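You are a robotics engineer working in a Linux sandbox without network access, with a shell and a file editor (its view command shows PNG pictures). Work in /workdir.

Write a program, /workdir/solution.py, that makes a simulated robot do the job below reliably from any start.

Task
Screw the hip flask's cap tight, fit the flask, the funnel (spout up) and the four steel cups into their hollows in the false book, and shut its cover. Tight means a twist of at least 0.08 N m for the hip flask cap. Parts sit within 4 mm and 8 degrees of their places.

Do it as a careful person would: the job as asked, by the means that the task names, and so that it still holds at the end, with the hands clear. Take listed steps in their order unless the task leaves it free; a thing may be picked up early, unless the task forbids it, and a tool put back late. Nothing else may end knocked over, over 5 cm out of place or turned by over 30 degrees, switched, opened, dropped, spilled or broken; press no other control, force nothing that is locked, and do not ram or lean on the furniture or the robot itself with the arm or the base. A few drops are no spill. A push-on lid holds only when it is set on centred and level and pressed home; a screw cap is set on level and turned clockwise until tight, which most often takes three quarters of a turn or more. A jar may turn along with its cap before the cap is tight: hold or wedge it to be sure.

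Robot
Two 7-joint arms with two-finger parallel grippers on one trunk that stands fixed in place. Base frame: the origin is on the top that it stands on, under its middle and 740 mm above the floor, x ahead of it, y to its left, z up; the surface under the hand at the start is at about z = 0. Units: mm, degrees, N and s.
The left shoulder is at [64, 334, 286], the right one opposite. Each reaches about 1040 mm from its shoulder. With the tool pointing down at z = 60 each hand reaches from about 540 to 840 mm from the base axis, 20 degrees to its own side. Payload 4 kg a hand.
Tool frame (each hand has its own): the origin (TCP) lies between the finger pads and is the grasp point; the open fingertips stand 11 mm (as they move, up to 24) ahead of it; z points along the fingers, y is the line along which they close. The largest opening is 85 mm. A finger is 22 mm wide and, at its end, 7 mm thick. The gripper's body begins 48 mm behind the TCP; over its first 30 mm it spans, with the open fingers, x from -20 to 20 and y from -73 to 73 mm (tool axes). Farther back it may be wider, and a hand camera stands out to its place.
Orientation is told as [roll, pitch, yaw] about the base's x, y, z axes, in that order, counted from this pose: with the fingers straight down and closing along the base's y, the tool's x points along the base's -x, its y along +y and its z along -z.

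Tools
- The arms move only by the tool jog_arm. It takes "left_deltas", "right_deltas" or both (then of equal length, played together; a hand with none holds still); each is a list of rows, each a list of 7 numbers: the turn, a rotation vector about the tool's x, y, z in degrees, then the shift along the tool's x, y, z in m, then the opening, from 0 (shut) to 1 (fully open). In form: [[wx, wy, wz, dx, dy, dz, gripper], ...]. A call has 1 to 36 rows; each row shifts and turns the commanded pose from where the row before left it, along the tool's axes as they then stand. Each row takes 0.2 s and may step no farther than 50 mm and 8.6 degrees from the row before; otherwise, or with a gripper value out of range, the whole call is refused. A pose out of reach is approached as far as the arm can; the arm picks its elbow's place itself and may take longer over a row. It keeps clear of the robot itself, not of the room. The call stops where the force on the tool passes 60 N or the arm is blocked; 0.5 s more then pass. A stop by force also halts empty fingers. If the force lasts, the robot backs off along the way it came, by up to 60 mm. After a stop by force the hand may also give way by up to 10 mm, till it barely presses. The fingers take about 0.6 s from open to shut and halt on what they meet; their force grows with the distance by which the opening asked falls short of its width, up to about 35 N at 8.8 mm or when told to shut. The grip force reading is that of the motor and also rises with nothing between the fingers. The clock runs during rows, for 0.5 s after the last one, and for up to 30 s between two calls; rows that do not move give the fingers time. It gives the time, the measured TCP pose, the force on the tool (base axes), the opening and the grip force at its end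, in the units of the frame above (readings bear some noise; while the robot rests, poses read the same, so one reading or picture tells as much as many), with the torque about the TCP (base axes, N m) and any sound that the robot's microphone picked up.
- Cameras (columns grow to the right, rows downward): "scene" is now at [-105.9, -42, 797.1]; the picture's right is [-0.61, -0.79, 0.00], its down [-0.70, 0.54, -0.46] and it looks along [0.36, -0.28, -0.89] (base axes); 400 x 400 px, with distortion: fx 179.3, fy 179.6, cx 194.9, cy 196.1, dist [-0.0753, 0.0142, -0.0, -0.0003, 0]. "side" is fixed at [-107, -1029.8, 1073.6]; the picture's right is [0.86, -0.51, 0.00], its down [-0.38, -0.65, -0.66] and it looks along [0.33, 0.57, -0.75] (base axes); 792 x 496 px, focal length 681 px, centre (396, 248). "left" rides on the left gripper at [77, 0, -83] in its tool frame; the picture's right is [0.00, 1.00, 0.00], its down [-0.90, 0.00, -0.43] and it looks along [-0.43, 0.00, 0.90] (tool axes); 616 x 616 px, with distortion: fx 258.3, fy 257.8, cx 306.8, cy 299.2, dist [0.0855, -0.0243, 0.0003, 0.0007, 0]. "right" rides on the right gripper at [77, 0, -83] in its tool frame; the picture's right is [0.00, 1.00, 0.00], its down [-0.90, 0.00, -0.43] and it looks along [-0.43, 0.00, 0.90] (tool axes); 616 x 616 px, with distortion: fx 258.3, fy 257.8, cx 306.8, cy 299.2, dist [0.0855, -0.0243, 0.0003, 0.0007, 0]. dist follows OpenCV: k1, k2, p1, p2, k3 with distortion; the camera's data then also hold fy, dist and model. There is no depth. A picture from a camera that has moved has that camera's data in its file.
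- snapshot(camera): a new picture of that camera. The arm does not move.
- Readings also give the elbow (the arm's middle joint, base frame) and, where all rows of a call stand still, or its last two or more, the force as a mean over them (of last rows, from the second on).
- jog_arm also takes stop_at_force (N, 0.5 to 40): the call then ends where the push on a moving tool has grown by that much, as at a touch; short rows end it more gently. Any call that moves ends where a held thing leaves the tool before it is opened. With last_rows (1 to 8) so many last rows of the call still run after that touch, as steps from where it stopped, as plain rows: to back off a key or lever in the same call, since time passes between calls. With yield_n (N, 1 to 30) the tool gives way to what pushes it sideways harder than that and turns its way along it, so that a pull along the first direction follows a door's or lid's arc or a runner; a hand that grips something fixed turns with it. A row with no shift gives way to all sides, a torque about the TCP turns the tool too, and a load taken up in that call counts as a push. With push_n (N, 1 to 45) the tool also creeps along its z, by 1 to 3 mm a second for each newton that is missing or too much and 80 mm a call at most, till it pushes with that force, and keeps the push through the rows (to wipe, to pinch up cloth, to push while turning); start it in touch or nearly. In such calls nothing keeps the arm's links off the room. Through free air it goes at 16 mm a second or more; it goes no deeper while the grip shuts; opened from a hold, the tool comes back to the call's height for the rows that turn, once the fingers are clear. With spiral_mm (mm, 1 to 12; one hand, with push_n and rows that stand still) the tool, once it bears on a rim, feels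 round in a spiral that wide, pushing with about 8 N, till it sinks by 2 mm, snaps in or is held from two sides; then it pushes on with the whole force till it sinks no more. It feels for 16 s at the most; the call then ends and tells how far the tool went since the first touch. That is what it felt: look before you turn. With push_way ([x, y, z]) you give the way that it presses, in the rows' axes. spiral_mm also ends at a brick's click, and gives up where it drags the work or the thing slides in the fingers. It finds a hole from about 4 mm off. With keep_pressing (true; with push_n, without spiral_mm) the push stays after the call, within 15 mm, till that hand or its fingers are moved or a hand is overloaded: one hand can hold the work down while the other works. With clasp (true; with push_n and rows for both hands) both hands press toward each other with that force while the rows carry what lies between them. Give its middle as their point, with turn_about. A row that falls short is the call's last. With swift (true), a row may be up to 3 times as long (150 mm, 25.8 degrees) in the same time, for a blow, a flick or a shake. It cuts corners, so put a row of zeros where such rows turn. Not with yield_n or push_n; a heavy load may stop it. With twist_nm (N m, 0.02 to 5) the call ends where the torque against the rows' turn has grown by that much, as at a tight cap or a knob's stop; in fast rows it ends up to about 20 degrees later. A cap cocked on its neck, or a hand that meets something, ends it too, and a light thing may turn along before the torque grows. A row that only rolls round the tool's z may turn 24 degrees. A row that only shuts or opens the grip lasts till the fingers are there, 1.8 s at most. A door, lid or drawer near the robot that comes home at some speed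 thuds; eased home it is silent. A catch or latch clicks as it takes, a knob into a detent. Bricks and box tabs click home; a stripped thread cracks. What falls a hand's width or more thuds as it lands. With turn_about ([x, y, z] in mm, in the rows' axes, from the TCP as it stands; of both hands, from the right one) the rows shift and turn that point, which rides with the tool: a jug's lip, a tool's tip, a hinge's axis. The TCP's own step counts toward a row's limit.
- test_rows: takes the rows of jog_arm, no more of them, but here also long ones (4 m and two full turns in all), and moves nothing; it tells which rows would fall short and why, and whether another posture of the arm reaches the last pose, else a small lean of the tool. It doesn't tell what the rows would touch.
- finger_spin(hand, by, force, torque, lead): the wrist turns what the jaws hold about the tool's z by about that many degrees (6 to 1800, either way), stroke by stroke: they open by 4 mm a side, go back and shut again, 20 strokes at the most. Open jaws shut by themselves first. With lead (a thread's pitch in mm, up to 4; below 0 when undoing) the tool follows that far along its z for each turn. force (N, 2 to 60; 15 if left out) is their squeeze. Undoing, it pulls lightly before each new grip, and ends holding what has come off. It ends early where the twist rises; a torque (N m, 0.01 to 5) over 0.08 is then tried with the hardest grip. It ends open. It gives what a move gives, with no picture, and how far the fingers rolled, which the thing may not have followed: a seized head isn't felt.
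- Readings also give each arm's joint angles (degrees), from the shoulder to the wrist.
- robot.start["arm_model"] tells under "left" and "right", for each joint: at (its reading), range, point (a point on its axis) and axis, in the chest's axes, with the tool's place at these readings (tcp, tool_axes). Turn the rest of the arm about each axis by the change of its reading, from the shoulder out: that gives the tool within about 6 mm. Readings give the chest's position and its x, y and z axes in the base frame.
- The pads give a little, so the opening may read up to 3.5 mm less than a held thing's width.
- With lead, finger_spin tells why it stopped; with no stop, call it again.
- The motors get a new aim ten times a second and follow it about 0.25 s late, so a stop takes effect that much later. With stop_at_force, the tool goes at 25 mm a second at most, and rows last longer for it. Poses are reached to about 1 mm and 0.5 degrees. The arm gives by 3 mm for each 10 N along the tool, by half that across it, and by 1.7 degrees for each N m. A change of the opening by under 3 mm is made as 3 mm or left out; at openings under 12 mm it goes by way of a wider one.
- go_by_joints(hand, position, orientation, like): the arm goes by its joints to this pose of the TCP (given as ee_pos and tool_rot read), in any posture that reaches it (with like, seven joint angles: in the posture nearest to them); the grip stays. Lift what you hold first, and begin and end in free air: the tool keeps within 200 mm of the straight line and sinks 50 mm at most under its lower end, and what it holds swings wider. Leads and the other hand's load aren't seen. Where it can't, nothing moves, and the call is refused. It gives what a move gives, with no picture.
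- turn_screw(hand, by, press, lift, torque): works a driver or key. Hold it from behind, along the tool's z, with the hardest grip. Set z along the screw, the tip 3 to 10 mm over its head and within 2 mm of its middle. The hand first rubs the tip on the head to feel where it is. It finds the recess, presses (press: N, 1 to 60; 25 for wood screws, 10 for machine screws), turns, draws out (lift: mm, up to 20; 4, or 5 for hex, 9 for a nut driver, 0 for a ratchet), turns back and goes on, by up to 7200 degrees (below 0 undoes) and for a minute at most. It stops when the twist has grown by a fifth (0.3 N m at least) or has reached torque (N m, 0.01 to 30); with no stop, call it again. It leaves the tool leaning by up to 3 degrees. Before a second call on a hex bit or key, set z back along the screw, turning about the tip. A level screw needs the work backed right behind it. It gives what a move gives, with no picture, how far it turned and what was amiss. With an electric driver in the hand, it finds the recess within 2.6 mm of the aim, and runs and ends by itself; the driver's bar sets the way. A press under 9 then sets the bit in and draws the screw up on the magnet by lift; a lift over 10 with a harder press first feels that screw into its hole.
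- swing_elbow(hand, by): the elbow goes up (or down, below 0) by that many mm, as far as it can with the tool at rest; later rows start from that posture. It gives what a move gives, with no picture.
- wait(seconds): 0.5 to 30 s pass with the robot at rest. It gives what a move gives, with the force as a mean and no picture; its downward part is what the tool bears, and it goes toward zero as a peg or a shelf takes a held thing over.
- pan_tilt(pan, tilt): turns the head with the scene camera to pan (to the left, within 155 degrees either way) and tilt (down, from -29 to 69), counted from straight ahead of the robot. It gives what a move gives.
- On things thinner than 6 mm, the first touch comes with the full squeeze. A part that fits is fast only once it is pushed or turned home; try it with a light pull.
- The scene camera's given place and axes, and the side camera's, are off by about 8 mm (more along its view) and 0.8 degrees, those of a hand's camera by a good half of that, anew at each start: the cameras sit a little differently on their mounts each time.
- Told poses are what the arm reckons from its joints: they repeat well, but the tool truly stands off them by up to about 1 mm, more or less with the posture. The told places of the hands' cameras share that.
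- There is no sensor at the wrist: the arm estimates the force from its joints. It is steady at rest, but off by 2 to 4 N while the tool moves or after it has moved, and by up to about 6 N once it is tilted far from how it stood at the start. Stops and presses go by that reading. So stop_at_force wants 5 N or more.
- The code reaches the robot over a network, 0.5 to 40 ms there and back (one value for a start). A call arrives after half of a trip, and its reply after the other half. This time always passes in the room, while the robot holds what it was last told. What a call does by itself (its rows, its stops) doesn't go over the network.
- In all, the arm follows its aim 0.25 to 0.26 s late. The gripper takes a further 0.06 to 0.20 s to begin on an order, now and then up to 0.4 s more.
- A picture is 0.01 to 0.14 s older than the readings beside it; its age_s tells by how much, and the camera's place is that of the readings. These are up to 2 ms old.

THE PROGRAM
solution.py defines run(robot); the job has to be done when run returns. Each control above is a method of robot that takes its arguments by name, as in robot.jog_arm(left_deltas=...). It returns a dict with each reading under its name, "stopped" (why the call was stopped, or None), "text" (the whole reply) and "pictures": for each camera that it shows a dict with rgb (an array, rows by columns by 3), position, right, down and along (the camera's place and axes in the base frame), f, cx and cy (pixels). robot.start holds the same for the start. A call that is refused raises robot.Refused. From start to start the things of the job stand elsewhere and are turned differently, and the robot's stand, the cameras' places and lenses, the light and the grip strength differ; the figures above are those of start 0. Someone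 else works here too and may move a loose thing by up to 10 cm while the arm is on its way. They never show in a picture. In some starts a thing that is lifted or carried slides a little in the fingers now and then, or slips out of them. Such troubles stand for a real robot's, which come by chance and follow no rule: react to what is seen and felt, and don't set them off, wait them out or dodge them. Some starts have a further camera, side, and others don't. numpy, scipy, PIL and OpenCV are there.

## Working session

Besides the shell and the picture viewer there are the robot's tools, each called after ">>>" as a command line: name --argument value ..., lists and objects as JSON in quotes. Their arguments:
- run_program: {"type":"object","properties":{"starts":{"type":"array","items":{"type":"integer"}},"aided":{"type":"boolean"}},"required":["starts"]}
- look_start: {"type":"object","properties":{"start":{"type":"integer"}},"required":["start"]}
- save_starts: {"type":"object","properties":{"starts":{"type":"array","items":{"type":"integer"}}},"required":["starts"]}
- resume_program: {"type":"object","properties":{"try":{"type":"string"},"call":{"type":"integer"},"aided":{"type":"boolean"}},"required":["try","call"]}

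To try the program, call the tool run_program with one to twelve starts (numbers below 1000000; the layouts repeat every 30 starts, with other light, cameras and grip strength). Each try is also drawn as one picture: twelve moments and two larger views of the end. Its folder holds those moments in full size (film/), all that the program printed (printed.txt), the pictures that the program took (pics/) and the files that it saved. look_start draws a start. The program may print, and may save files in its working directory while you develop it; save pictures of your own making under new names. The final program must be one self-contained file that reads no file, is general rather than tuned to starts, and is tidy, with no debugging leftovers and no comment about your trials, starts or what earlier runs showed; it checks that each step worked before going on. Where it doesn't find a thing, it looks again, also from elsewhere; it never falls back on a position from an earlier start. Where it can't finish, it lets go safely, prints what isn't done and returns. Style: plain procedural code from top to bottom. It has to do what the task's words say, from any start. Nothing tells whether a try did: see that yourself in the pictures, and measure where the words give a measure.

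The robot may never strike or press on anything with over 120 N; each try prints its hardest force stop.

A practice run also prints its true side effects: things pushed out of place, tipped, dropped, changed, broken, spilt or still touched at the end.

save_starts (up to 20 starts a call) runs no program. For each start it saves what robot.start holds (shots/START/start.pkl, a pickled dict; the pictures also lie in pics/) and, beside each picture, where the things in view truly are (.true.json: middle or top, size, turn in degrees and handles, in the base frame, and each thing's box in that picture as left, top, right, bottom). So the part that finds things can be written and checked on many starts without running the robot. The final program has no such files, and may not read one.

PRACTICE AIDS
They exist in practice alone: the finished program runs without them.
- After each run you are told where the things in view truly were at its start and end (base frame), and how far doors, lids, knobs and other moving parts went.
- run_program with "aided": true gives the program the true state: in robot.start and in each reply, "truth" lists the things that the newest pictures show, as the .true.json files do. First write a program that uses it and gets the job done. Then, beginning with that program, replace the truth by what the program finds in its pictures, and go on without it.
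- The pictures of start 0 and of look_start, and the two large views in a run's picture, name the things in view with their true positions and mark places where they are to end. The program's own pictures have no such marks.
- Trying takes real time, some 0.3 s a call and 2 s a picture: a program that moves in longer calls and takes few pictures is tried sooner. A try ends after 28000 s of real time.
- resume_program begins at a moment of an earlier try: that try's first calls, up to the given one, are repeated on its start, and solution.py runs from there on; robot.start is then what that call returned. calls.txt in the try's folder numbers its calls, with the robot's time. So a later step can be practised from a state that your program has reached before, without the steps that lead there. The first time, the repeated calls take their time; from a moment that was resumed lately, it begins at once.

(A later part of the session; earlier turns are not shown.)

```bash
cd /workdir && cat src/50_find.py src/60_look.py
```

```text
# ---------------------------------------------------------------- finding the things

def edge_field(view, blur):
    """For each pixel, the doubled direction across the edge there, about 1 long on a clear edge's middle line."""
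    if blur not in view.fields:
        smooth = cv2.GaussianBlur(view.colour, (0, 0), 0.6) * np.float32([1, 1.3, 0.7])
        across, down = cv2.Scharr(smooth, -1, 1, 0) / 32, cv2.Scharr(smooth, -1, 0, 1) / 32
        xx, yy, xy = np.sum(across ** 2, -1), np.sum(down ** 2, -1), np.sum(across * down, -1)
        strength = np.sqrt(xx + yy) + 1e-6
        field = np.stack([xx - yy, 2 * xy], -1) / (strength * np.sqrt(2 * cv2.GaussianBlur(xx + yy, (0, 0), 2) + 0.04 ** 2))[..., None]
        view.fields[blur] = cv2.GaussianBlur(field, (0, 0), blur) if blur else field
    return view.fields[blur]


def edges_in_sight(kind, pose, views, bodies):
    """For each view that shows a fair part of the thing: the view, and the points and directions of the edges."""
    sights = []
    for view in views:
        points, along = outline(kind, apply(inverse(pose), eye(view)))
        shows = in_sight(view, apply(pose, points), bodies[id(view)])
        if shows.mean() > 0.25:
            sights.append((view, apply(pose, points[shows]), along[shows] @ pose[:3, :3].T))
    return sights


def agreement(sights, changes, blur):
    """How well the edges fit the pictures after each of the small changes of pose: about 0 by chance, 1 at best."""
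    total, count = np.zeros(len(changes)), 6.0
    for view, points, along in sights:
        x, y = unit(project(view, points + 0.1 * along) - project(view, points)).T
        field = sample(edge_field(view, blur), project(view, apply(changes, points).astype(np.float32)))
        total += field[..., 0] @ (y * y - x * x) - field[..., 1] @ (2 * x * y)
        count += len(points)
    return total / count


def screens_near(place, views, without=()):
    """For each view, the bodies that may hide something near the place."""
    things = [body for thing in W.things if not any(thing is other for other in without) for body in thing_solids(thing)]
    return {id(view): [body for body in view.screens + things if hidden(eye(view), place, [body], 70)[0]] for view in views}


def refine(kind, pose, views, bodies, axes, spread, stiffness=0.0):
    """Climb to the best fit nearby, by shifts and turns along the axes of the given frame that are about spread large."""
    spread = np.array(spread, float)
    wide = np.stack(combinations(*[np.linspace(-2, 2, 2 * int(size / step) + 1) * (size >= step)
                                   for size, step in zip(spread, (0.6, 0.6, 0.6, 2, 2, 2))]), -1)
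    near = np.stack(combinations(*[(-1 / max(size, 1), 0, 1 / max(size, 1)) if size else (0,) for size in spread]), -1)
    found, start, score = np.zeros(6), pose, 0.0
    for rounds, blur in (([wide, near, near / 2], 1.2), ([near / n for n in (2, 2, 4, 4, 8, 16)], 0)):
        sights = edges_in_sight(kind, pose, views, bodies)
        for tries in rounds:
            steps = found + tries
            poses = axes @ nudge(steps * spread) @ inverse(axes) @ start
            scores = agreement(sights, poses @ inverse(pose), blur)
            best = np.argmax(scores - (stiffness + 1e-6) * np.sum(steps ** 2, 1))
            found, score = steps[best], scores[best]
        pose = poses[best]
    return pose, score


def rough_fits(kind, poses, shifts, views, bodies, count=3):
    """The few best of the poses, each moved by whichever of the shifts suits it best."""
    scores = np.array([agreement(edges_in_sight(kind, pose, views, bodies), shifts, 1.2) for pose in poses])
    return [shifts[np.argmax(scores[i])] @ poses[i] for i in np.argsort(-scores.max(1))[:count]]


def fit_resting(kind, lean, place, views, bodies, reach=21.0):
    """The best pose near a place of a thing that rests there in the given way, and its score."""
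    is_round = "flask" not in kind and lean % 180 == 0
    yaws = [0] if is_round else np.arange(0, 360 if lean else 180, 10 if "flask" in kind else 20)
    shifts = shift(*combinations(*[np.arange(-reach, reach + 1, 3)] * 2))
    fits = [refine(kind, pose, views, bodies, frame(apply(pose, MIDDLE[kind] * UP)), (1.5, 1.5, 0, 0, 0, 0 if is_round else 4))
            for pose in rough_fits(kind, frame(place) @ turn("z", yaws) @ resting(kind, lean), shifts, views, bodies)]
    return max(fits, key=lambda fit: fit[1])


def fit_held(thing, view):
    """The best pose of a held thing, and its score. That it has slid between the pads is believed only on clear evidence."""
    pads, half = view.tool @ shift(z=16), W.reading[view.name + "_width"] / 2
    view = Record(**{**vars(view), "blind": view.blind & view.blind.all(1, keepdims=True)})
    bodies = screens_near(pads[:3, 3], [view], [thing])
    bodies[id(view)] += [block(view.tool, (-12, 12), (side * (half + 0.8), side * (half + 15)), (-70, fingertip(2 * half)))
                         for side in (-1, 1)]
    taken, reach = view.tool @ inverse(thing.first_grip), 26 if "flask" in thing.kind else 10
    x, z = combinations(np.arange(-reach, reach + 1, 2), np.arange(-8, 13, 2))
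    turned = pads @ turn("y", np.arange(-20, 21, 4)) @ inverse(pads) @ taken
    slid = rough_fits(thing.kind, turned, pads @ shift(x, 0, z) @ inverse(pads), [view], bodies, 5)
    spread = (0.8, 0.59, 1.1, 3 if thing.kind in ("cup", "funnel") else 1, 2.5, 0)
    fits = [refine(thing.kind, pose, [view], bodies, pads, spread, 0.02 if pose is taken else 0.002) for pose in [taken] + slid]
    counts = [1 + sum(len(sight[1]) for sight in edges_in_sight(thing.kind, pose, [view], bodies)) for pose, _ in fits]
    doubt = 0.25 if thing.kind == "cap" else 0.1
    return fits[np.argmax([fit[1] * min(counts[i] / counts[0], 1) - doubt * (i > 0) for i, fit in enumerate(fits)])]


def oddness(view, points):
    """How much the picture changes along the wood's grain at the points of a grid laid along it; NaN if unseen."""
    colour = ndimage.gaussian_filter(sample(view.colour, project(view, points)), (0.8, 0.8, 0), order=(1, 0, 0))
    odd = np.clip(length(colour * [1, 1.5, 0.7]) * 12 - 0.25, 0, 1)
    seen = in_sight(view, points) & (length(points - eye(view)) < 600)
    coarse = hidden(eye(view), points[::2, ::2], view.screens + [block(W.book, (-90, 90), (-122, 122), (0, WALL_TOP))], 6)
    seen &= ~np.kron(coarse, np.ones((2, 2), bool))[:len(seen), :seen.shape[1]]
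    seen = ndimage.binary_erosion(seen, iterations=2)
    share = ndimage.gaussian_filter(seen.astype(float), 4)
    return np.where(share > 0.6, ndimage.gaussian_filter(odd * seen, 4), np.nan)


def odd_places(views, pitch=2.5):
    """Places on the table where the pictures show something other than wood, the clearest first."""
    corners = apply(turn("z", -W.grain) @ W.table, [(x, y, 0) for x in W.table_x for y in W.table_y])
    points = grid_points(turn("z", W.grain), *np.c_[corners.min(0), corners.max(0)][:2], pitch, 14)
    for view in views:
        if "odd" not in view.fields:
            view.fields["odd"] = oddness(view, points)
    odd = np.ma.masked_invalid([view.fields["odd"] for view in views])
    odd = np.exp(np.ma.log(odd + 0.02).mean(0)).filled(0) * (inland(points) > 12)
    peaks = (odd == ndimage.maximum_filter(odd, 13)) & (odd > 0.07)
    return points[peaks][np.argsort(-odd[peaks])] * (1, 1, 0)


def best_views(place, views, count=4):
    """The views that show a place best."""
    around = place + np.array([(0, 0, 15), (15, 0, 5), (-15, 0, 5), (0, 15, 5), (0, -15, 5)])
    views = [view for view in views if in_sight(view, around, view.screens).sum() > 3]
    views.sort(key=lambda view: length(eye(view) - place))
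    return [view for view in views[:count] if length(eye(view) - place) < 620]


def identify(place, views, choices):
    """Of the choices of kind and lean, the thing that best fits the pictures of a place, and its score."""
    views = best_views(place, views)
    bodies, found = screens_near(place, views), (None, 0.0)
    taken = [body for thing in W.things for body in thing_solids(thing)] + book_solids() + stand_solids()
    for kind, lean in choices if views else ():
        pose, score = fit_resting(kind, lean, place, views, bodies, 48 if "flask" in kind else 27)
        thing = new_thing(kind, pose, [view for view in views if in_sight(view, apply(pose, hull_points(kind)), view.screens).mean() > 0.6])
        room = min(inland(middle_of(thing)), *(distance_to(body, middle_of(thing)) for body in taken))
        if score > found[1] and thing.views and room > 5:
            found = thing, score
    return found


def missing():
    kinds = list(W.parts)
    for thing in W.things:
        kinds.remove(thing.kind)
    return kinds


def explained(place, within=22):
    return any(distance_to(body, place + 12 * UP) < within for thing in W.things for body in thing_solids(thing))


# ---------------------------------------------------------------- looking about

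def go_to_best(hand, joints, costs, what):
    """Travel to the cheapest of the postures to which there is a way."""
    for patient, index in product((False, True), np.argsort(costs)[:min(np.isfinite(costs).sum(), 12)]):
        if try_travel(hand, joints[index], patient):
            return index
    raise Trouble(f"the {hand} hand cannot get {what}")


def posture_costs(hand, poses, berth=20.0):
    """The joints for poses in free air and the cost of going there, which is infinite where the arm cannot be."""
    joints, costs = solve(hand, poses), np.full(len(poses), np.inf)
    able = in_range(joints)
    if able.any():
        load = None if W.held[hand] is None else load_spheres(W.held[hand])
        room = clearance(hand, joints[able], W.reading[hand + "_width"], obstacles(hand), load)
        costs[able] = np.where(room > berth, effort(joints_now(hand), joints[able]) + strain(joints[able]), np.inf)
    return joints, costs


def hovering(hand, radii, heights, yaws):
    """Poses all round an arm's foot, with the tool pointing down."""
    heading, radius, height, yaw = combinations(np.arange(-150, 151, 15), radii, heights, yaws)
    return shift(*W.shoulder[hand][:2]) @ turn("z", heading) @ shift(radius, 0, height) @ hand_down(yaw)


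def park(hand):
    """Draw an arm in and turn it away from the work."""
    if W.parked[hand] is W.aim[hand]:
        return
    poses = hovering(hand, (185,), (340,), (-90, 0, 90))
    joints, costs = posture_costs(hand, poses)
    places = apply(poses, [(0, 0, 0), CAMERA_PLACE])[..., :2]
    work = [W.book[:2, 3], W.shoulder[OTHER[hand]][:2] / 2]
    away = np.min([length(places - place).min(1) for place in work], 0)
    go_to_best(hand, joints, costs - np.minimum(away, 450) / 25, "out of the way")
    W.parked[hand] = W.aim[hand]


def look(hand):
    """Take a picture with a hand's camera, and make sure by it that the book is where it was."""
    view = snapshot(hand)
    if hand in W.calibrated and W.cover > 80 and match_book_edges(view, W.book, 2)[3] > 150:
        book, count, share = fit_book([view], W.book, (6, 3, 2))
        if share > 0.5 and length(step_between(W.book, book)) < 1.5:
            W.book_views += [view] * (count > 140 and len(W.book_views) < 14)
        elif share > 0.5:
            W.book, W.book_views = book, []
        else:
            before = W.book
            if find_book([view], 0.4) and fit_book([view], W.book, (2,))[2] > 0.5:
                W.book_views = []
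                raise Trouble("the book has been moved")
            W.book = before
    return view


def look_at(hand, point, distance, unlike=(), apart=28.0, face=UP):
    """Take a picture of a point on a face, from another direction and with the hand turned otherwise than in the views unlike."""
    yaw, tilt, aside, scale = combinations(np.arange(0, 360, 20), (-40, -20, 0, 20, 40), (-0.45, 0, 0.45), (1, 1.3, 1.7))
    rays = unit(np.stack([np.full_like(aside, -0.43), aside, np.full_like(aside, 0.9)], -1))
    poses = frame(point) @ hand_down(yaw, tilt) @ frame(-CAMERA_PLACE - (distance * scale)[:, None] * rays)
    joints, costs = posture_costs(hand, poses)
    eyes = apply(poses, CAMERA_PLACE)
    costs += 4 * scale + np.abs(aside) + np.abs(tilt) / 25 + np.maximum(angle_between(eyes - point, UP) - 45, 0) / 6
    costs += 60 * np.maximum(0.4 - unit(eyes - point) @ face, 0)
    for around in apply(pointing(point, face, (0.6, 0.8, 0.1)), [(0, 0, 0), (16, 0, 0), (-16, 0, 0), (0, 16, 0), (0, -16, 0)]):
        costs += 4 * hidden(eyes, around, [body for body in obstacles(hand) if body.name != "unseen"])
    for view in unlike:
        costs += np.maximum(apart - angle_between(eyes - point, eye(view) - point), 0) / 3
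        costs += np.maximum(2.5 * apart - angle_between(poses[:, :3, 1], view.tool[:3, 1]), 0) / 12
        costs += np.maximum(distance / 2 - length(poses[:, :3, 3] - view.tool[:3, 3]), 0) / 15
    go_to_best(hand, joints, costs, "a view")
    return look(hand)


def find_book(views, least=0.55):
    """Find the book afresh in whichever picture shows it best. Tells whether one did."""
    (match, book), view = max(((spot_book(view), view) for view in views), key=lambda found: found[0][0])
    if match > least:
        W.book = fit_book([view], book)[0] if view.name in OTHER else book
    return match > least


def calibrate(hand):
    """Measure the book's pose and the camera's seat on the hand together, from pictures with the hand turned."""
    for _ in range(3):
        views = []
        for _ in range(3):
            views.append(look_at(hand, apply(W.book, (0, 0, 25)), 270, views))
        for depth in (0, 20, -20):
            W.mount[hand] = shift(z=depth)
            if find_book(views):
                W.book = fit_book(views, W.book, calibrate=hand)[0]
                if min(fit_book([view], W.book, (2,))[2] for view in views) > 0.65:
                    W.book_views += views
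                    W.calibrated.add(hand)
                    return refit_camera(hand)
        W.mount[hand] = np.eye(4)
        find_book([views[-1], snapshot("scene")])
    raise Trouble(f"the {hand} camera's pictures of the book do not agree")


def refit_camera(hand):
    if sum(view.name == hand for view in W.book_views) >= 3:
        W.book = fit_book(W.book_views, W.book, (6, 4, 3, 2, 2), hand)[0]


def use(hand):
    """Make a hand the one at work."""
    if W.held[OTHER[hand]] is None:
        park(OTHER[hand])
    if hand not in W.calibrated:
        calibrate(hand)


def nearest_hand():
    """The empty hand that is nearest to the book."""
    return min((hand for hand in OTHER if W.held[hand] is None), key=lambda hand: length(W.shoulder[hand] - W.book[:3, 3]))


def change_cost(hand):
    """About how many seconds it takes to make a hand the one at work."""
    return 8.0 * (W.parked[OTHER[hand]] is not W.aim[OTHER[hand]]) + 8.0 * (hand not in W.calibrated)


def covered(pose, cells, bodies):
    """Which cells of the table a hand's camera sees well from each of the tool poses."""
    eyes = apply(pose, [CAMERA_PLACE])
    x, y, z = np.moveaxis(apply(inverse(pose @ frame(CAMERA_PLACE) @ turn("y", -25.5)), cells), -1, 0)
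    good = (np.abs(y) < 1.0 * z) & (x < 0.95 * z) & (x > -0.08 * z) & (length(cells - eyes) < 520)
    return good & (angle_between(eyes - cells, UP) < 52) & ~hidden(eyes, cells, bodies)


def survey(hand, cells, views, least_gain):
    """Add pictures to the views till the cells of the table have been seen from two places, as far as it pays."""
    poses = hovering(hand, (240, 380, 520, 640), (230,), np.arange(0, 360, 45))
    sees = covered(poses, cells, book_solids() + stand_solids() + arm_solids(OTHER[hand]))
    for _ in range(10):
        wanted = np.maximum(2 - sum((covered(view.tool, cells, view.screens) for view in views), np.zeros(len(cells))), 0)
        gain = sees @ wanted
        for view in views:
            gain[(length(apply(poses, CAMERA_PLACE) - eye(view)) < 100) & (view.cover == W.cover)] = 0
        joints, costs = posture_costs(hand, poses)
        costs = np.where(gain >= least_gain, (costs + 3) / np.maximum(gain, 1), np.inf)
        if np.isinf(costs).all():
            return
        go_to_best(hand, joints, costs, "a view of the table")
        views.append(look(hand))


def close_views(hand, place, count, distance=170):
    views = []
    for _ in range(count):
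        views.append(look_at(hand, place, distance, views, apart=45))
    return views


def find_things(hand, views, dismissed, least):
    """Add the missing things that the views show. What is doubtful or not upright is first looked at from close by."""
    places, doubtful = odd_places(views)[:30], []
    every = [(kind, lean) for kind in sorted(set(W.parts)) for lean in LEANS[kind]]
    for choices in ([(kind, 0) for kind in ("cup", "funnel", "cap")], [(kind, lean) for kind, lean in every if "flask" in kind],
                    [(kind, lean) for kind, lean in every if "flask" not in kind and lean]):
        for place in places:
            if not explained(place) and any(kind in missing() for kind, _ in choices):
                thing, score = identify(place, views, choices)
                if score > least - 0.05 and thing.kind in missing():
                    plain = thing.kind != "cap" and (thing.pose[2, 2] > 0.9 or "flask" in thing.kind)
                    if plain and score > 0.55 and len(thing.views) > 1:
                        W.things.append(thing)
                    else:
                        doubtful.append((score, thing))
    for score, thing in sorted(doubtful, key=lambda found: -found[0]):
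        place = middle_of(thing)
        if thing.kind in missing() and not explained(place * (1, 1, 0), 4) and all(length(place - other) > 20 for other in dismissed):
            dismissed.append(place)
            thing, score = identify(place * (1, 1, 0), close_views(hand, place, 1 if score > 0.6 else 2) + views, every)
            if score > least and thing.kind in missing():
                W.things.append(thing)


def search(hand, near=None):
    """Find the missing things: near a place if one is given, then all over the table, then under the cover."""
    cells = table_cells()
    x, y, _ = apply(inverse(W.book), cells).T
    under_cover = cells[(x < -100) & (x > -260) & (np.abs(y) < 130)]
    W.clutter = [block(W.table, W.table_x, W.table_y, (0, 115 if any("flask" in kind for kind in missing()) else 40), name="unseen")]
    use(hand)
    views, dismissed = [view for view in W.book_views if not W.things], []
    rounds = [(cells, 60), (cells, 5), (under_cover, 3)]
    for area, least_gain in rounds if near is None else [(cells[length(cells - near) < 170], 8)] + rounds:
        if not missing():
            break
        if area is under_cover and W.cover > 100:
            swing_cover(COVER_UPRIGHT)
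            use(hand)
            dismissed = []
        survey(hand, area, views, least_gain)
        refit_camera(hand)
        find_things(hand, views, dismissed, 0.4 if area is under_cover else 0.45)
    W.clutter = []


def table_cells(pitch=30, z=12.0):
    return grid_points(W.table, np.add(W.table_x, (20, -10)), np.add(W.table_y, (20, -10)), pitch, z).reshape(-1, 3)


def find_workplace():
    """Find the book and the table, turning the head if need be."""
    views = [make_view(name, W.robot.start["pictures"][name]) for name in ("scene", "left", "right")]
    pan, tilt = W.reading["head pan, tilt"]
    for further in (45, -45, 90, -90, None):
        if find_book(views):
            return find_table(views)
        if further is None:
            raise Trouble("the book is not to be seen")
        W.reading = W.robot.pan_tilt(pan=float(np.clip(pan + further, -150, 150)), tilt=tilt)
        views.append(snapshot("scene"))
```

```bash
cd /workdir && cat src/70_carry.py
```

```text
# ---------------------------------------------------------------- planning grips

BACK_OFF, LIFT = 70.0, 55.0


def new_grip(tip, tilt, width, yaw=0, cost=0.0, packs=False):
    """A grip with the middle of the fingertips at tip (along the heading yaw, and up) in the thing's frame.

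    packs tells whether the thing can be set into its hollow with it.
    """
    pose = turn("z", yaw) @ shift(tip[0], 0, tip[1]) @ hand_down(0, tilt) @ shift(z=-fingertip(width))
    return Record(pose=pose, tilt=tilt, width=width, cost=cost, packs=packs)


def past(height, depth, tilt):
    """Where the fingertips are when they reach depth beyond a height on the thing's axis."""
    return -depth * np.sin(np.radians(tilt)), height - depth * np.cos(np.radians(tilt))


def grips_for(kind):
    """The grips from above, more or less tilted, and those from the side by which a thing is turned over."""
    tilts = {tilt: (tilt / 18) ** 2 for tilt in (0, 15, -15, 30, -30, 45, -45)}
    if kind == "cup":
        return ([new_grip(past(36, 11, tilt), tilt, 37, 0, cost, True) for tilt, cost in {**tilts, 60: 12}.items()]
                + [new_grip(past(36, 11, tilt), tilt, 37, 0, 9) for tilt in (85, -85)]
                + [new_grip(past(20, 6, tilt), tilt, 33, 0, 9) for tilt in (120, 135, -135)])
    if kind == "funnel":
        return ([new_grip(past(31, 5.5 * np.cos(np.radians(tilt)), tilt), tilt, 8.6, 0, 2 * cost, True) for tilt, cost in tilts.items()]
                + [new_grip((-8.5, 11.7), 60, 38, 0, 30)] + [new_grip(past(4, 8, tilt), tilt, 38, 0, 9) for tilt in (110, -110)])
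    if kind == "cap":
        sines = {tilt: np.sin(np.radians(tilt)) for tilt in tilts}
        return ([new_grip((-7 * sines[tilt], 2.4 + 11 * abs(sines[tilt])), tilt, 18.5, 0, cost, tilt == 0) for tilt, cost in tilts.items()]
                + [new_grip((side * x, z), side * tilt, 18.5, 0, cost) for side in (1, -1)
                   for x, z, tilt, cost in ((0, 10, 45, 18), (-2.2, 11.7, 60, 9), (-6.5, 7.5, 90, 4), (-2.2, 3.3, 120, 9))])
    return ([new_grip((0, CAP_SEAT + 2.4), 0, 18.5, 0, 6)] * (kind != "flask")
            + [new_grip(past(80, 10, tilt), tilt, 58, 90, cost / 2) for tilt, cost in {**tilts, 60: 12}.items()]
            + [new_grip(past(82, 8, tilt), tilt, 20, 0, cost / 2) for tilt, cost in tilts.items() if kind == "flask"]
            + [new_grip(past(47, depth, side * (90 - lean)), side * (90 - lean), 58, 90, (lean / 12) ** 2, abs(lean) <= 20)
               for lean, depth in ((0, 6), (10, 6), (-10, 6), (20, 4.5), (-20, 4.5), (30, 2.8), (-30, 2.8)) for side in (1, -1)])


def spun(kind, poses):
    """The poses, each with all the turns about the thing's axis that leave it looking the same."""
    return np.asarray(poses)[..., None, :, :] @ turn("z", np.arange(0, 360, 180 if "flask" in kind else 15))


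def grip_costs(hand, kind, poses, grip, bodies, slack, least_room=0.5):
    """What it costs to take up or set down a thing in each of the poses with a grip, and the joints at each.

    The fingers come and go along the tool's axis, opened wider by slack; the thing goes straight up or down.
    """
    tools = (poses @ grip.pose).reshape(-1, 4, 4)
    costs, joints = np.full(len(tools), np.inf), np.zeros((len(tools), 6))
    level = np.flatnonzero((np.abs(tools[:, 2, 1]) < 0.13 + abs(grip.pose[2, 1])) & (tools[:, 2, 2] < -0.05))
    if len(level):
        path = [shift(z=z) @ tools[level] for z in (LIFT, 20)] + [tools[level] @ shift(z=-z) for z in (0, 15, 35, BACK_OFF)]
        run, able = follow(hand, np.stack(path, 1))
        level, run = level[able], run[able]
    if len(level):
        load = load_spheres(Record(kind=kind, grip=grip.pose))
        empty = clearance(hand, run[:, 2:].reshape(-1, 6), grip.width + slack, bodies).reshape(-1, 4)
        loaded = clearance(hand, run[:, :2].reshape(-1, 6), grip.width, bodies, load).reshape(-1, 2)
        room = np.minimum(empty.min(1), loaded.min(1))
        costs[level] = np.where(room > least_room, 2 * strain(run).max(1) + 12 / np.maximum(room, 0.5), np.inf)
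        joints[level] = run[:, 2]
    for shunned_hand, pose in W.shunned:
        alike = (length(tools[:, :3, 3] - pose[:3, 3]) < 25) & (np.abs(tools[:, :3, :3] - pose[:3, :3]).max((1, 2)) < 0.35)
        costs += 15 * alike * (shunned_hand == hand)
    return costs.reshape(poses.shape[:-2]), joints.reshape(poses.shape[:-2] + (6,))


def grip_obstacles(hand, thing):
    return obstacles(hand, [thing], other_arm=False)


def free_spots(thing, room):
    """Places on the table with room round them, out of the cover's reach and away from the edges."""
    spots = table_cells(50, 0)
    spots = spots[inland(spots) > 110]
    bodies = stand_solids()[:2] + [block(W.book, (-250, 90), (-122, 122), (0, 140))]
    bodies += [body for other in W.things if other is not thing for body in thing_solids(other)]
    free = np.min([distance_to(body, spots + 15 * UP) for body in bodies], 0) > room
    return spots[free & (np.min([length((spots - foot)[:, :2]) for foot in W.shoulder.values()], 0) > 280)]


def held_grip(hand):
    return Record(**{**vars(W.grip[hand]), "pose": W.held[hand].grip})


def ways_to_take(thing):
    """For each hand and grip with which the thing can be had, the best way, as (cost, hand, grip, pose, joints)."""
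    for hand in OTHER:
        if W.held[hand] is thing:
            return [(0.0, hand, held_grip(hand), thing.pose, joints_now(hand))]
    ways, poses = [], spun(thing.kind, thing.pose)
    for hand in [hand for hand in OTHER if W.held[hand] is None]:
        bodies = grip_obstacles(hand, thing)
        for grip in grips_for(thing.kind):
            costs, joints = grip_costs(hand, thing.kind, poses, grip, bodies, 14)
            costs = costs + effort(joints_now(hand), joints) / 2 + grip.cost + change_cost(hand)
            best = np.argmin(costs)
            if np.isfinite(costs[best]):
                ways.append((costs[best], hand, grip, poses[best], joints[best]))
    return ways


def best_move(thing, ways, targets, extra=0.0):
    """The cheapest way to bring the thing to one of the target poses, each of which may bear an extra cost."""
    best, targets = Record(cost=np.inf), spun(thing.kind, targets)
    for cost, hand, grip, pose, first in sorted(ways, key=lambda way: way[0]):
        if cost + np.min(extra) < best.cost:
            costs, joints = grip_costs(hand, thing.kind, targets, grip, grip_obstacles(hand, thing), 4)
            costs = cost + costs + effort(first, joints) / 2 + np.reshape(extra, (-1, 1))
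            index = np.unravel_index(np.argmin(costs), costs.shape)
            if costs[index] < best.cost:
                best = Record(cost=costs[index], hand=hand, grip=grip, start=pose, target=targets[index])
    return best


def relay_poses(thing, onward):
    """Poses on the table from which the thing can be taken with one of the onward (cost, hand, grip), and their costs."""
    spots = free_spots(thing, 95 if "flask" in thing.kind else 70)
    reach = np.min([np.abs(length((spots - W.shoulder[hand])[:, :2]) - 450) for _, hand, _ in onward], 0)
    detour = length(spots - thing.pose[:3, 3]) + length(spots - W.book[:3, 3]) / 2 + reach
    spots = spots[np.argsort(detour)[:40:2]]
    rests = [turn("z", yaw) @ resting(thing.kind, lean) for lean in LEANS[thing.kind]
             if lean == 0 or "flask" in thing.kind or lean < 180 and thing.pose[2, 2] < 0.8
             for yaw in (range(0, 360, 30) if lean or "flask" in thing.kind else (0,))]
    poses = (frame(spots)[:, None] @ np.array(rests)).reshape(-1, 4, 4)
    costs = [cost + grip_costs(hand, thing.kind, spun(thing.kind, poses), grip, grip_obstacles(hand, thing), 14)[0].min(1)
             for cost, hand, grip in onward]
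    return poses, np.min(costs, 0)


def plan_carry(thing, targets, extra=0.0, packing=False):
    """The next move toward one of the targets: straight there, or to where the thing can be gripped anew.

    The move names the angle at which it needs the cover.
    """
    plans, now = [Record(cost=np.inf)], W.cover
    try:
        for cover, toll in ((now, 0), (other_cover_angle(), 18)):
            if min(plan.cost for plan in plans) < toll + 4:
                break
            W.cover = cover
            ways = ways_to_take(thing)
            plans.append(best_move(thing, [way for way in ways if way[2].packs or not packing], targets, extra + toll))
            plans[-1].cover, plans[-1].final = cover, True
            if ways and min(plan.cost for plan in plans) > toll + 30:
                onward = [(np.min(grip_costs(hand, thing.kind, spun(thing.kind, targets), grip, grip_obstacles(hand, thing), 4)[0].min(1)
                                  + extra) + grip.cost + 8 * (hand not in W.calibrated), hand, grip)
                          for hand in OTHER for grip in grips_for(thing.kind) if grip.packs or not packing]
                anyhow = [(150, hand, grips_for(thing.kind)[0]) for hand in W.calibrated]
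                poses, costs = relay_poses(thing, sorted(onward, key=lambda way: way[0])[:8] + anyhow)
                plans.append(best_move(thing, ways, poses, costs + toll + 25))
                plans[-1].cover, plans[-1].final = cover, False
    finally:
        W.cover = now
    best = min(plans, key=lambda plan: plan.cost)
    if np.isinf(best.cost):
        raise Trouble(f"there is no way to move the {thing.kind}")
    return best


# ---------------------------------------------------------------- taking up and setting down

def lose(thing, why):
    """Note that a thing is not where it was taken to be, so that it is searched for."""
    for hand in OTHER:
        if W.held[hand] is thing:
            W.held[hand] = None
    W.things = [other for other in W.things if other is not thing]
    W.last_seen = middle_of(thing) * (1, 1, 0)
    raise Trouble(f"the {thing.kind} {why}")


def check_resting(hand, thing):
    """Look whether a thing still rests where it did, and measure its pose anew."""
    view, axes = look(hand), frame(middle_of(thing))
    views = thing.views[:2] + [view]
    bodies = screens_near(axes[:3, 3], views, [thing])
    turning = 0 if "flask" not in thing.kind and abs(thing.pose[2, 2]) > 0.99 else 2
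    if not edges_in_sight(thing.kind, thing.pose, [view], bodies):
        return
    pose, score = refine(thing.kind, thing.pose, [view], bodies, axes, (2.5, 2.5, 0, 0, 0, turning), 0.004)
    if score < 0.33:
        lose(thing, "is not where it was")
    if length(step_between(thing.pose, pose)) > 2.5:
        views = [view]
    thing.pose = refine(thing.kind, pose, views, bodies, axes, (0.5, 0.5, 0, 0, 0, turning / 2))[0]
    thing.views = views[::-1]


def check_held(hand):
    """Look how the held thing now sits in the fingers. Gives the picture.

    A small thing that has slid is not fitted anywhere before it has been set down and gripped anew.
    """
    thing, view = W.held[hand], look(hand)
    pose, score = fit_held(thing, view)
    if score > 0.3:
        thing.pose, thing.grip = pose, inverse(pose) @ view.tool
    slide = step_between(thing.first_grip @ shift(z=16), thing.grip @ shift(z=16))
    slid = score < 0.37 or length(slide[:3]) > 2.5 or length(slide[3:]) > 7
    if slid and W.grip[hand].packs and "flask" not in thing.kind and thing.slides < 3:
        W.grip[hand].packs, thing.slides = False, thing.slides + 1
    return view


def note_grip(hand, thing, grip, tool):
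    """Note that a hand holds a thing; tool is the tool's pose in the thing's frame."""
    W.held[hand], W.grip[hand] = thing, Record(**vars(grip))
    thing.grip, thing.first_grip, thing.views, thing.hollow = tool, tool, [], None


def settle(hand, pose):
    """Go to a pose nearby as exactly as the joints allow."""
    move(hand, [pose], 6, rest=1)
    for _ in range(2):
        if length(step_between(pose, tool_pose(hand))[:3]) > 0.5:
            correct(hand)
            move(hand, [pose], 6, rest=1)


def take(hand, thing, grip, pose):
    """Close the fingers on a thing that rests in the given one of its like poses."""
    use(hand)
    thing.pose = pose
    set_opening(hand, grip.width + 14)
    W.shunned.append((hand, pose @ grip.pose))
    travel(hand, follow(hand, pose @ grip.pose @ shift(z=[0, -BACK_OFF]))[0][1])
    check_resting(hand, thing)
    tool = thing.pose @ grip.pose
    if not robot_accepts(hand, [tool @ shift(z=-35), tool, shift(z=20) @ tool]):
        raise Trouble(f"the {hand} arm cannot reach the {thing.kind} that way")
    move(hand, [tool @ shift(z=-BACK_OFF + 10), tool @ shift(z=-32)], 14)
    correct(hand)
    move(hand, [tool @ shift(z=-28), tool], 5, stop_at_force=12)
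    if length(step_between(tool, tool_pose(hand))[:3]) > 0.8:
        settle(hand, tool)
    set_opening(hand, grip.width - 10)
    if abs(W.reading[hand + "_width"] - grip.width) > 4.5:
        let_go(hand, grip.width + 14)
        lose(thing, "did not come to lie between the fingers")
    W.shunned.pop()
    seat = inverse(tool_pose(hand)) @ thing.pose
    note_grip(hand, thing, grip, grip.pose @ shift(*(inverse(grip.pose)[:3, 3] - seat[:3, 3]) * (1, 0, 1)))


def let_go(hand, opening):
    thing, W.held[hand] = W.held[hand], None
    if thing is not None:
        thing.grip = None
    set_opening(hand, opening)
    move(hand, [W.aim[hand] @ shift(z=-20)], 7)
    move(hand, [W.aim[hand] @ shift(z=20 - BACK_OFF)], 20, rest=1)


def lift(hand):
    move(hand, [shift(z=z) @ W.aim[hand] for z in (3, 10, LIFT)], 16, rest=1)
    check_held(hand)


def line_up(hand, target, in_book):
    """Hold the thing just over a target, looking again as long as it is found to have slid. Gives the last picture."""
    thing, view, before = W.held[hand], check_held(hand), None
    for _ in range(4):
        cost = grip_costs(hand, thing.kind, target[None], held_grip(hand), grip_obstacles(hand, thing), 2, -2.0)[0][0]
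        if np.isinf(cost) or in_book and not W.grip[hand].packs:
            raise Trouble(f"the {thing.kind} has slid in the fingers")
        if before is not None and length(step_between(before, thing.grip)) < 6:
            break
        before = thing.grip
        move(hand, [shift(z=18) @ target @ thing.grip], 12, rest=1)
        view = check_held(hand)
    return view


def lower(hand, tool, overshoot):
    """Go straight down to a pose, but stop at a light touch. Tells whether the tool got there."""
    jog(hand, [shift(z=-overshoot) @ tool], 3, stop_at_force=6)
    return tool_pose(hand)[2, 3] < tool[2, 3] + 2 + overshoot


def feel_into_hollow(hand, hollow):
    """Lower the held thing into a hollow, trying a little to all sides where it meets the rim. Tells whether it went in."""
    thing = W.held[hand]
    for offsets in ([(0, 0), (1.3, 0), (-1.3, 0)], [(0, 0), (0, 1.3), (0, -1.3)], [(2.4, 0), (-2.4, 0), *product((1.5, -1.5), repeat=2)]):
        book, count, _ = fit_book([line_up(hand, W.book @ hollow, True)], W.book, (4, 3, 2))
        tool = (book if count > 40 else W.book) @ hollow @ thing.grip
        for x, y in offsets:
            moved = frame(x * np.cross(UP, tool[:3, 1]) + y * tool[:3, 1]) @ tool
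            settle(hand, shift(z=14.5) @ moved)
            if lower(hand, moved, 2):
                return True
            move(hand, [shift(z=4) @ W.aim[hand]], 4)
    return False


def set_down(hand, target, in_book):
    """Bring the held thing over a target, line it up, lower it till it bears, and let go."""
    thing, hollow = W.held[hand], inverse(W.book) @ target
    W.shunned.append((hand, target @ thing.grip))
    travel(hand, follow(hand, shift(z=[0, LIFT]) @ target @ thing.grip)[0][1])
    if not in_book:
        line_up(hand, target, False)
    if not (feel_into_hollow(hand, hollow) if in_book else lower(hand, target @ thing.grip, 4)):
        W.grip[hand].packs = False
        raise Trouble(f"the {thing.kind} does not go down into its place")
    W.shunned.pop()
    thing.pose, thing.hollow = (W.book @ hollow, hollow) if in_book else (target, None)
    let_go(hand, W.grip[hand].width + (5 if in_book else 9))
    if not in_book:
        check_resting(hand, thing)


def make_move(thing, plan, in_book=False):
    if W.held[plan.hand] is not thing:
        take(plan.hand, thing, plan.grip, plan.start)
    if apply(thing.pose, hull_points(thing.kind))[:, 2].min() < 30:
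        lift(plan.hand)
    if in_book and not W.grip[plan.hand].packs:
        raise Trouble(f"the {thing.kind} has slid in the fingers")
    set_down(plan.hand, plan.target, in_book)


def carry(thing, targets, extra=0.0, packing=False):
    """Bring a thing to one of the targets."""
    for _ in range(5):
        plan = plan_carry(thing, targets, extra, packing)
        if abs(plan.cover - W.cover) > 20:
            swing_cover(plan.cover)
        if W.held[OTHER[plan.hand]] is None:
            park(OTHER[plan.hand])
        make_move(thing, plan, packing and plan.final)
        if plan.final:
            return
    raise Trouble(f"the {thing.kind} does not get any nearer to its place")
```

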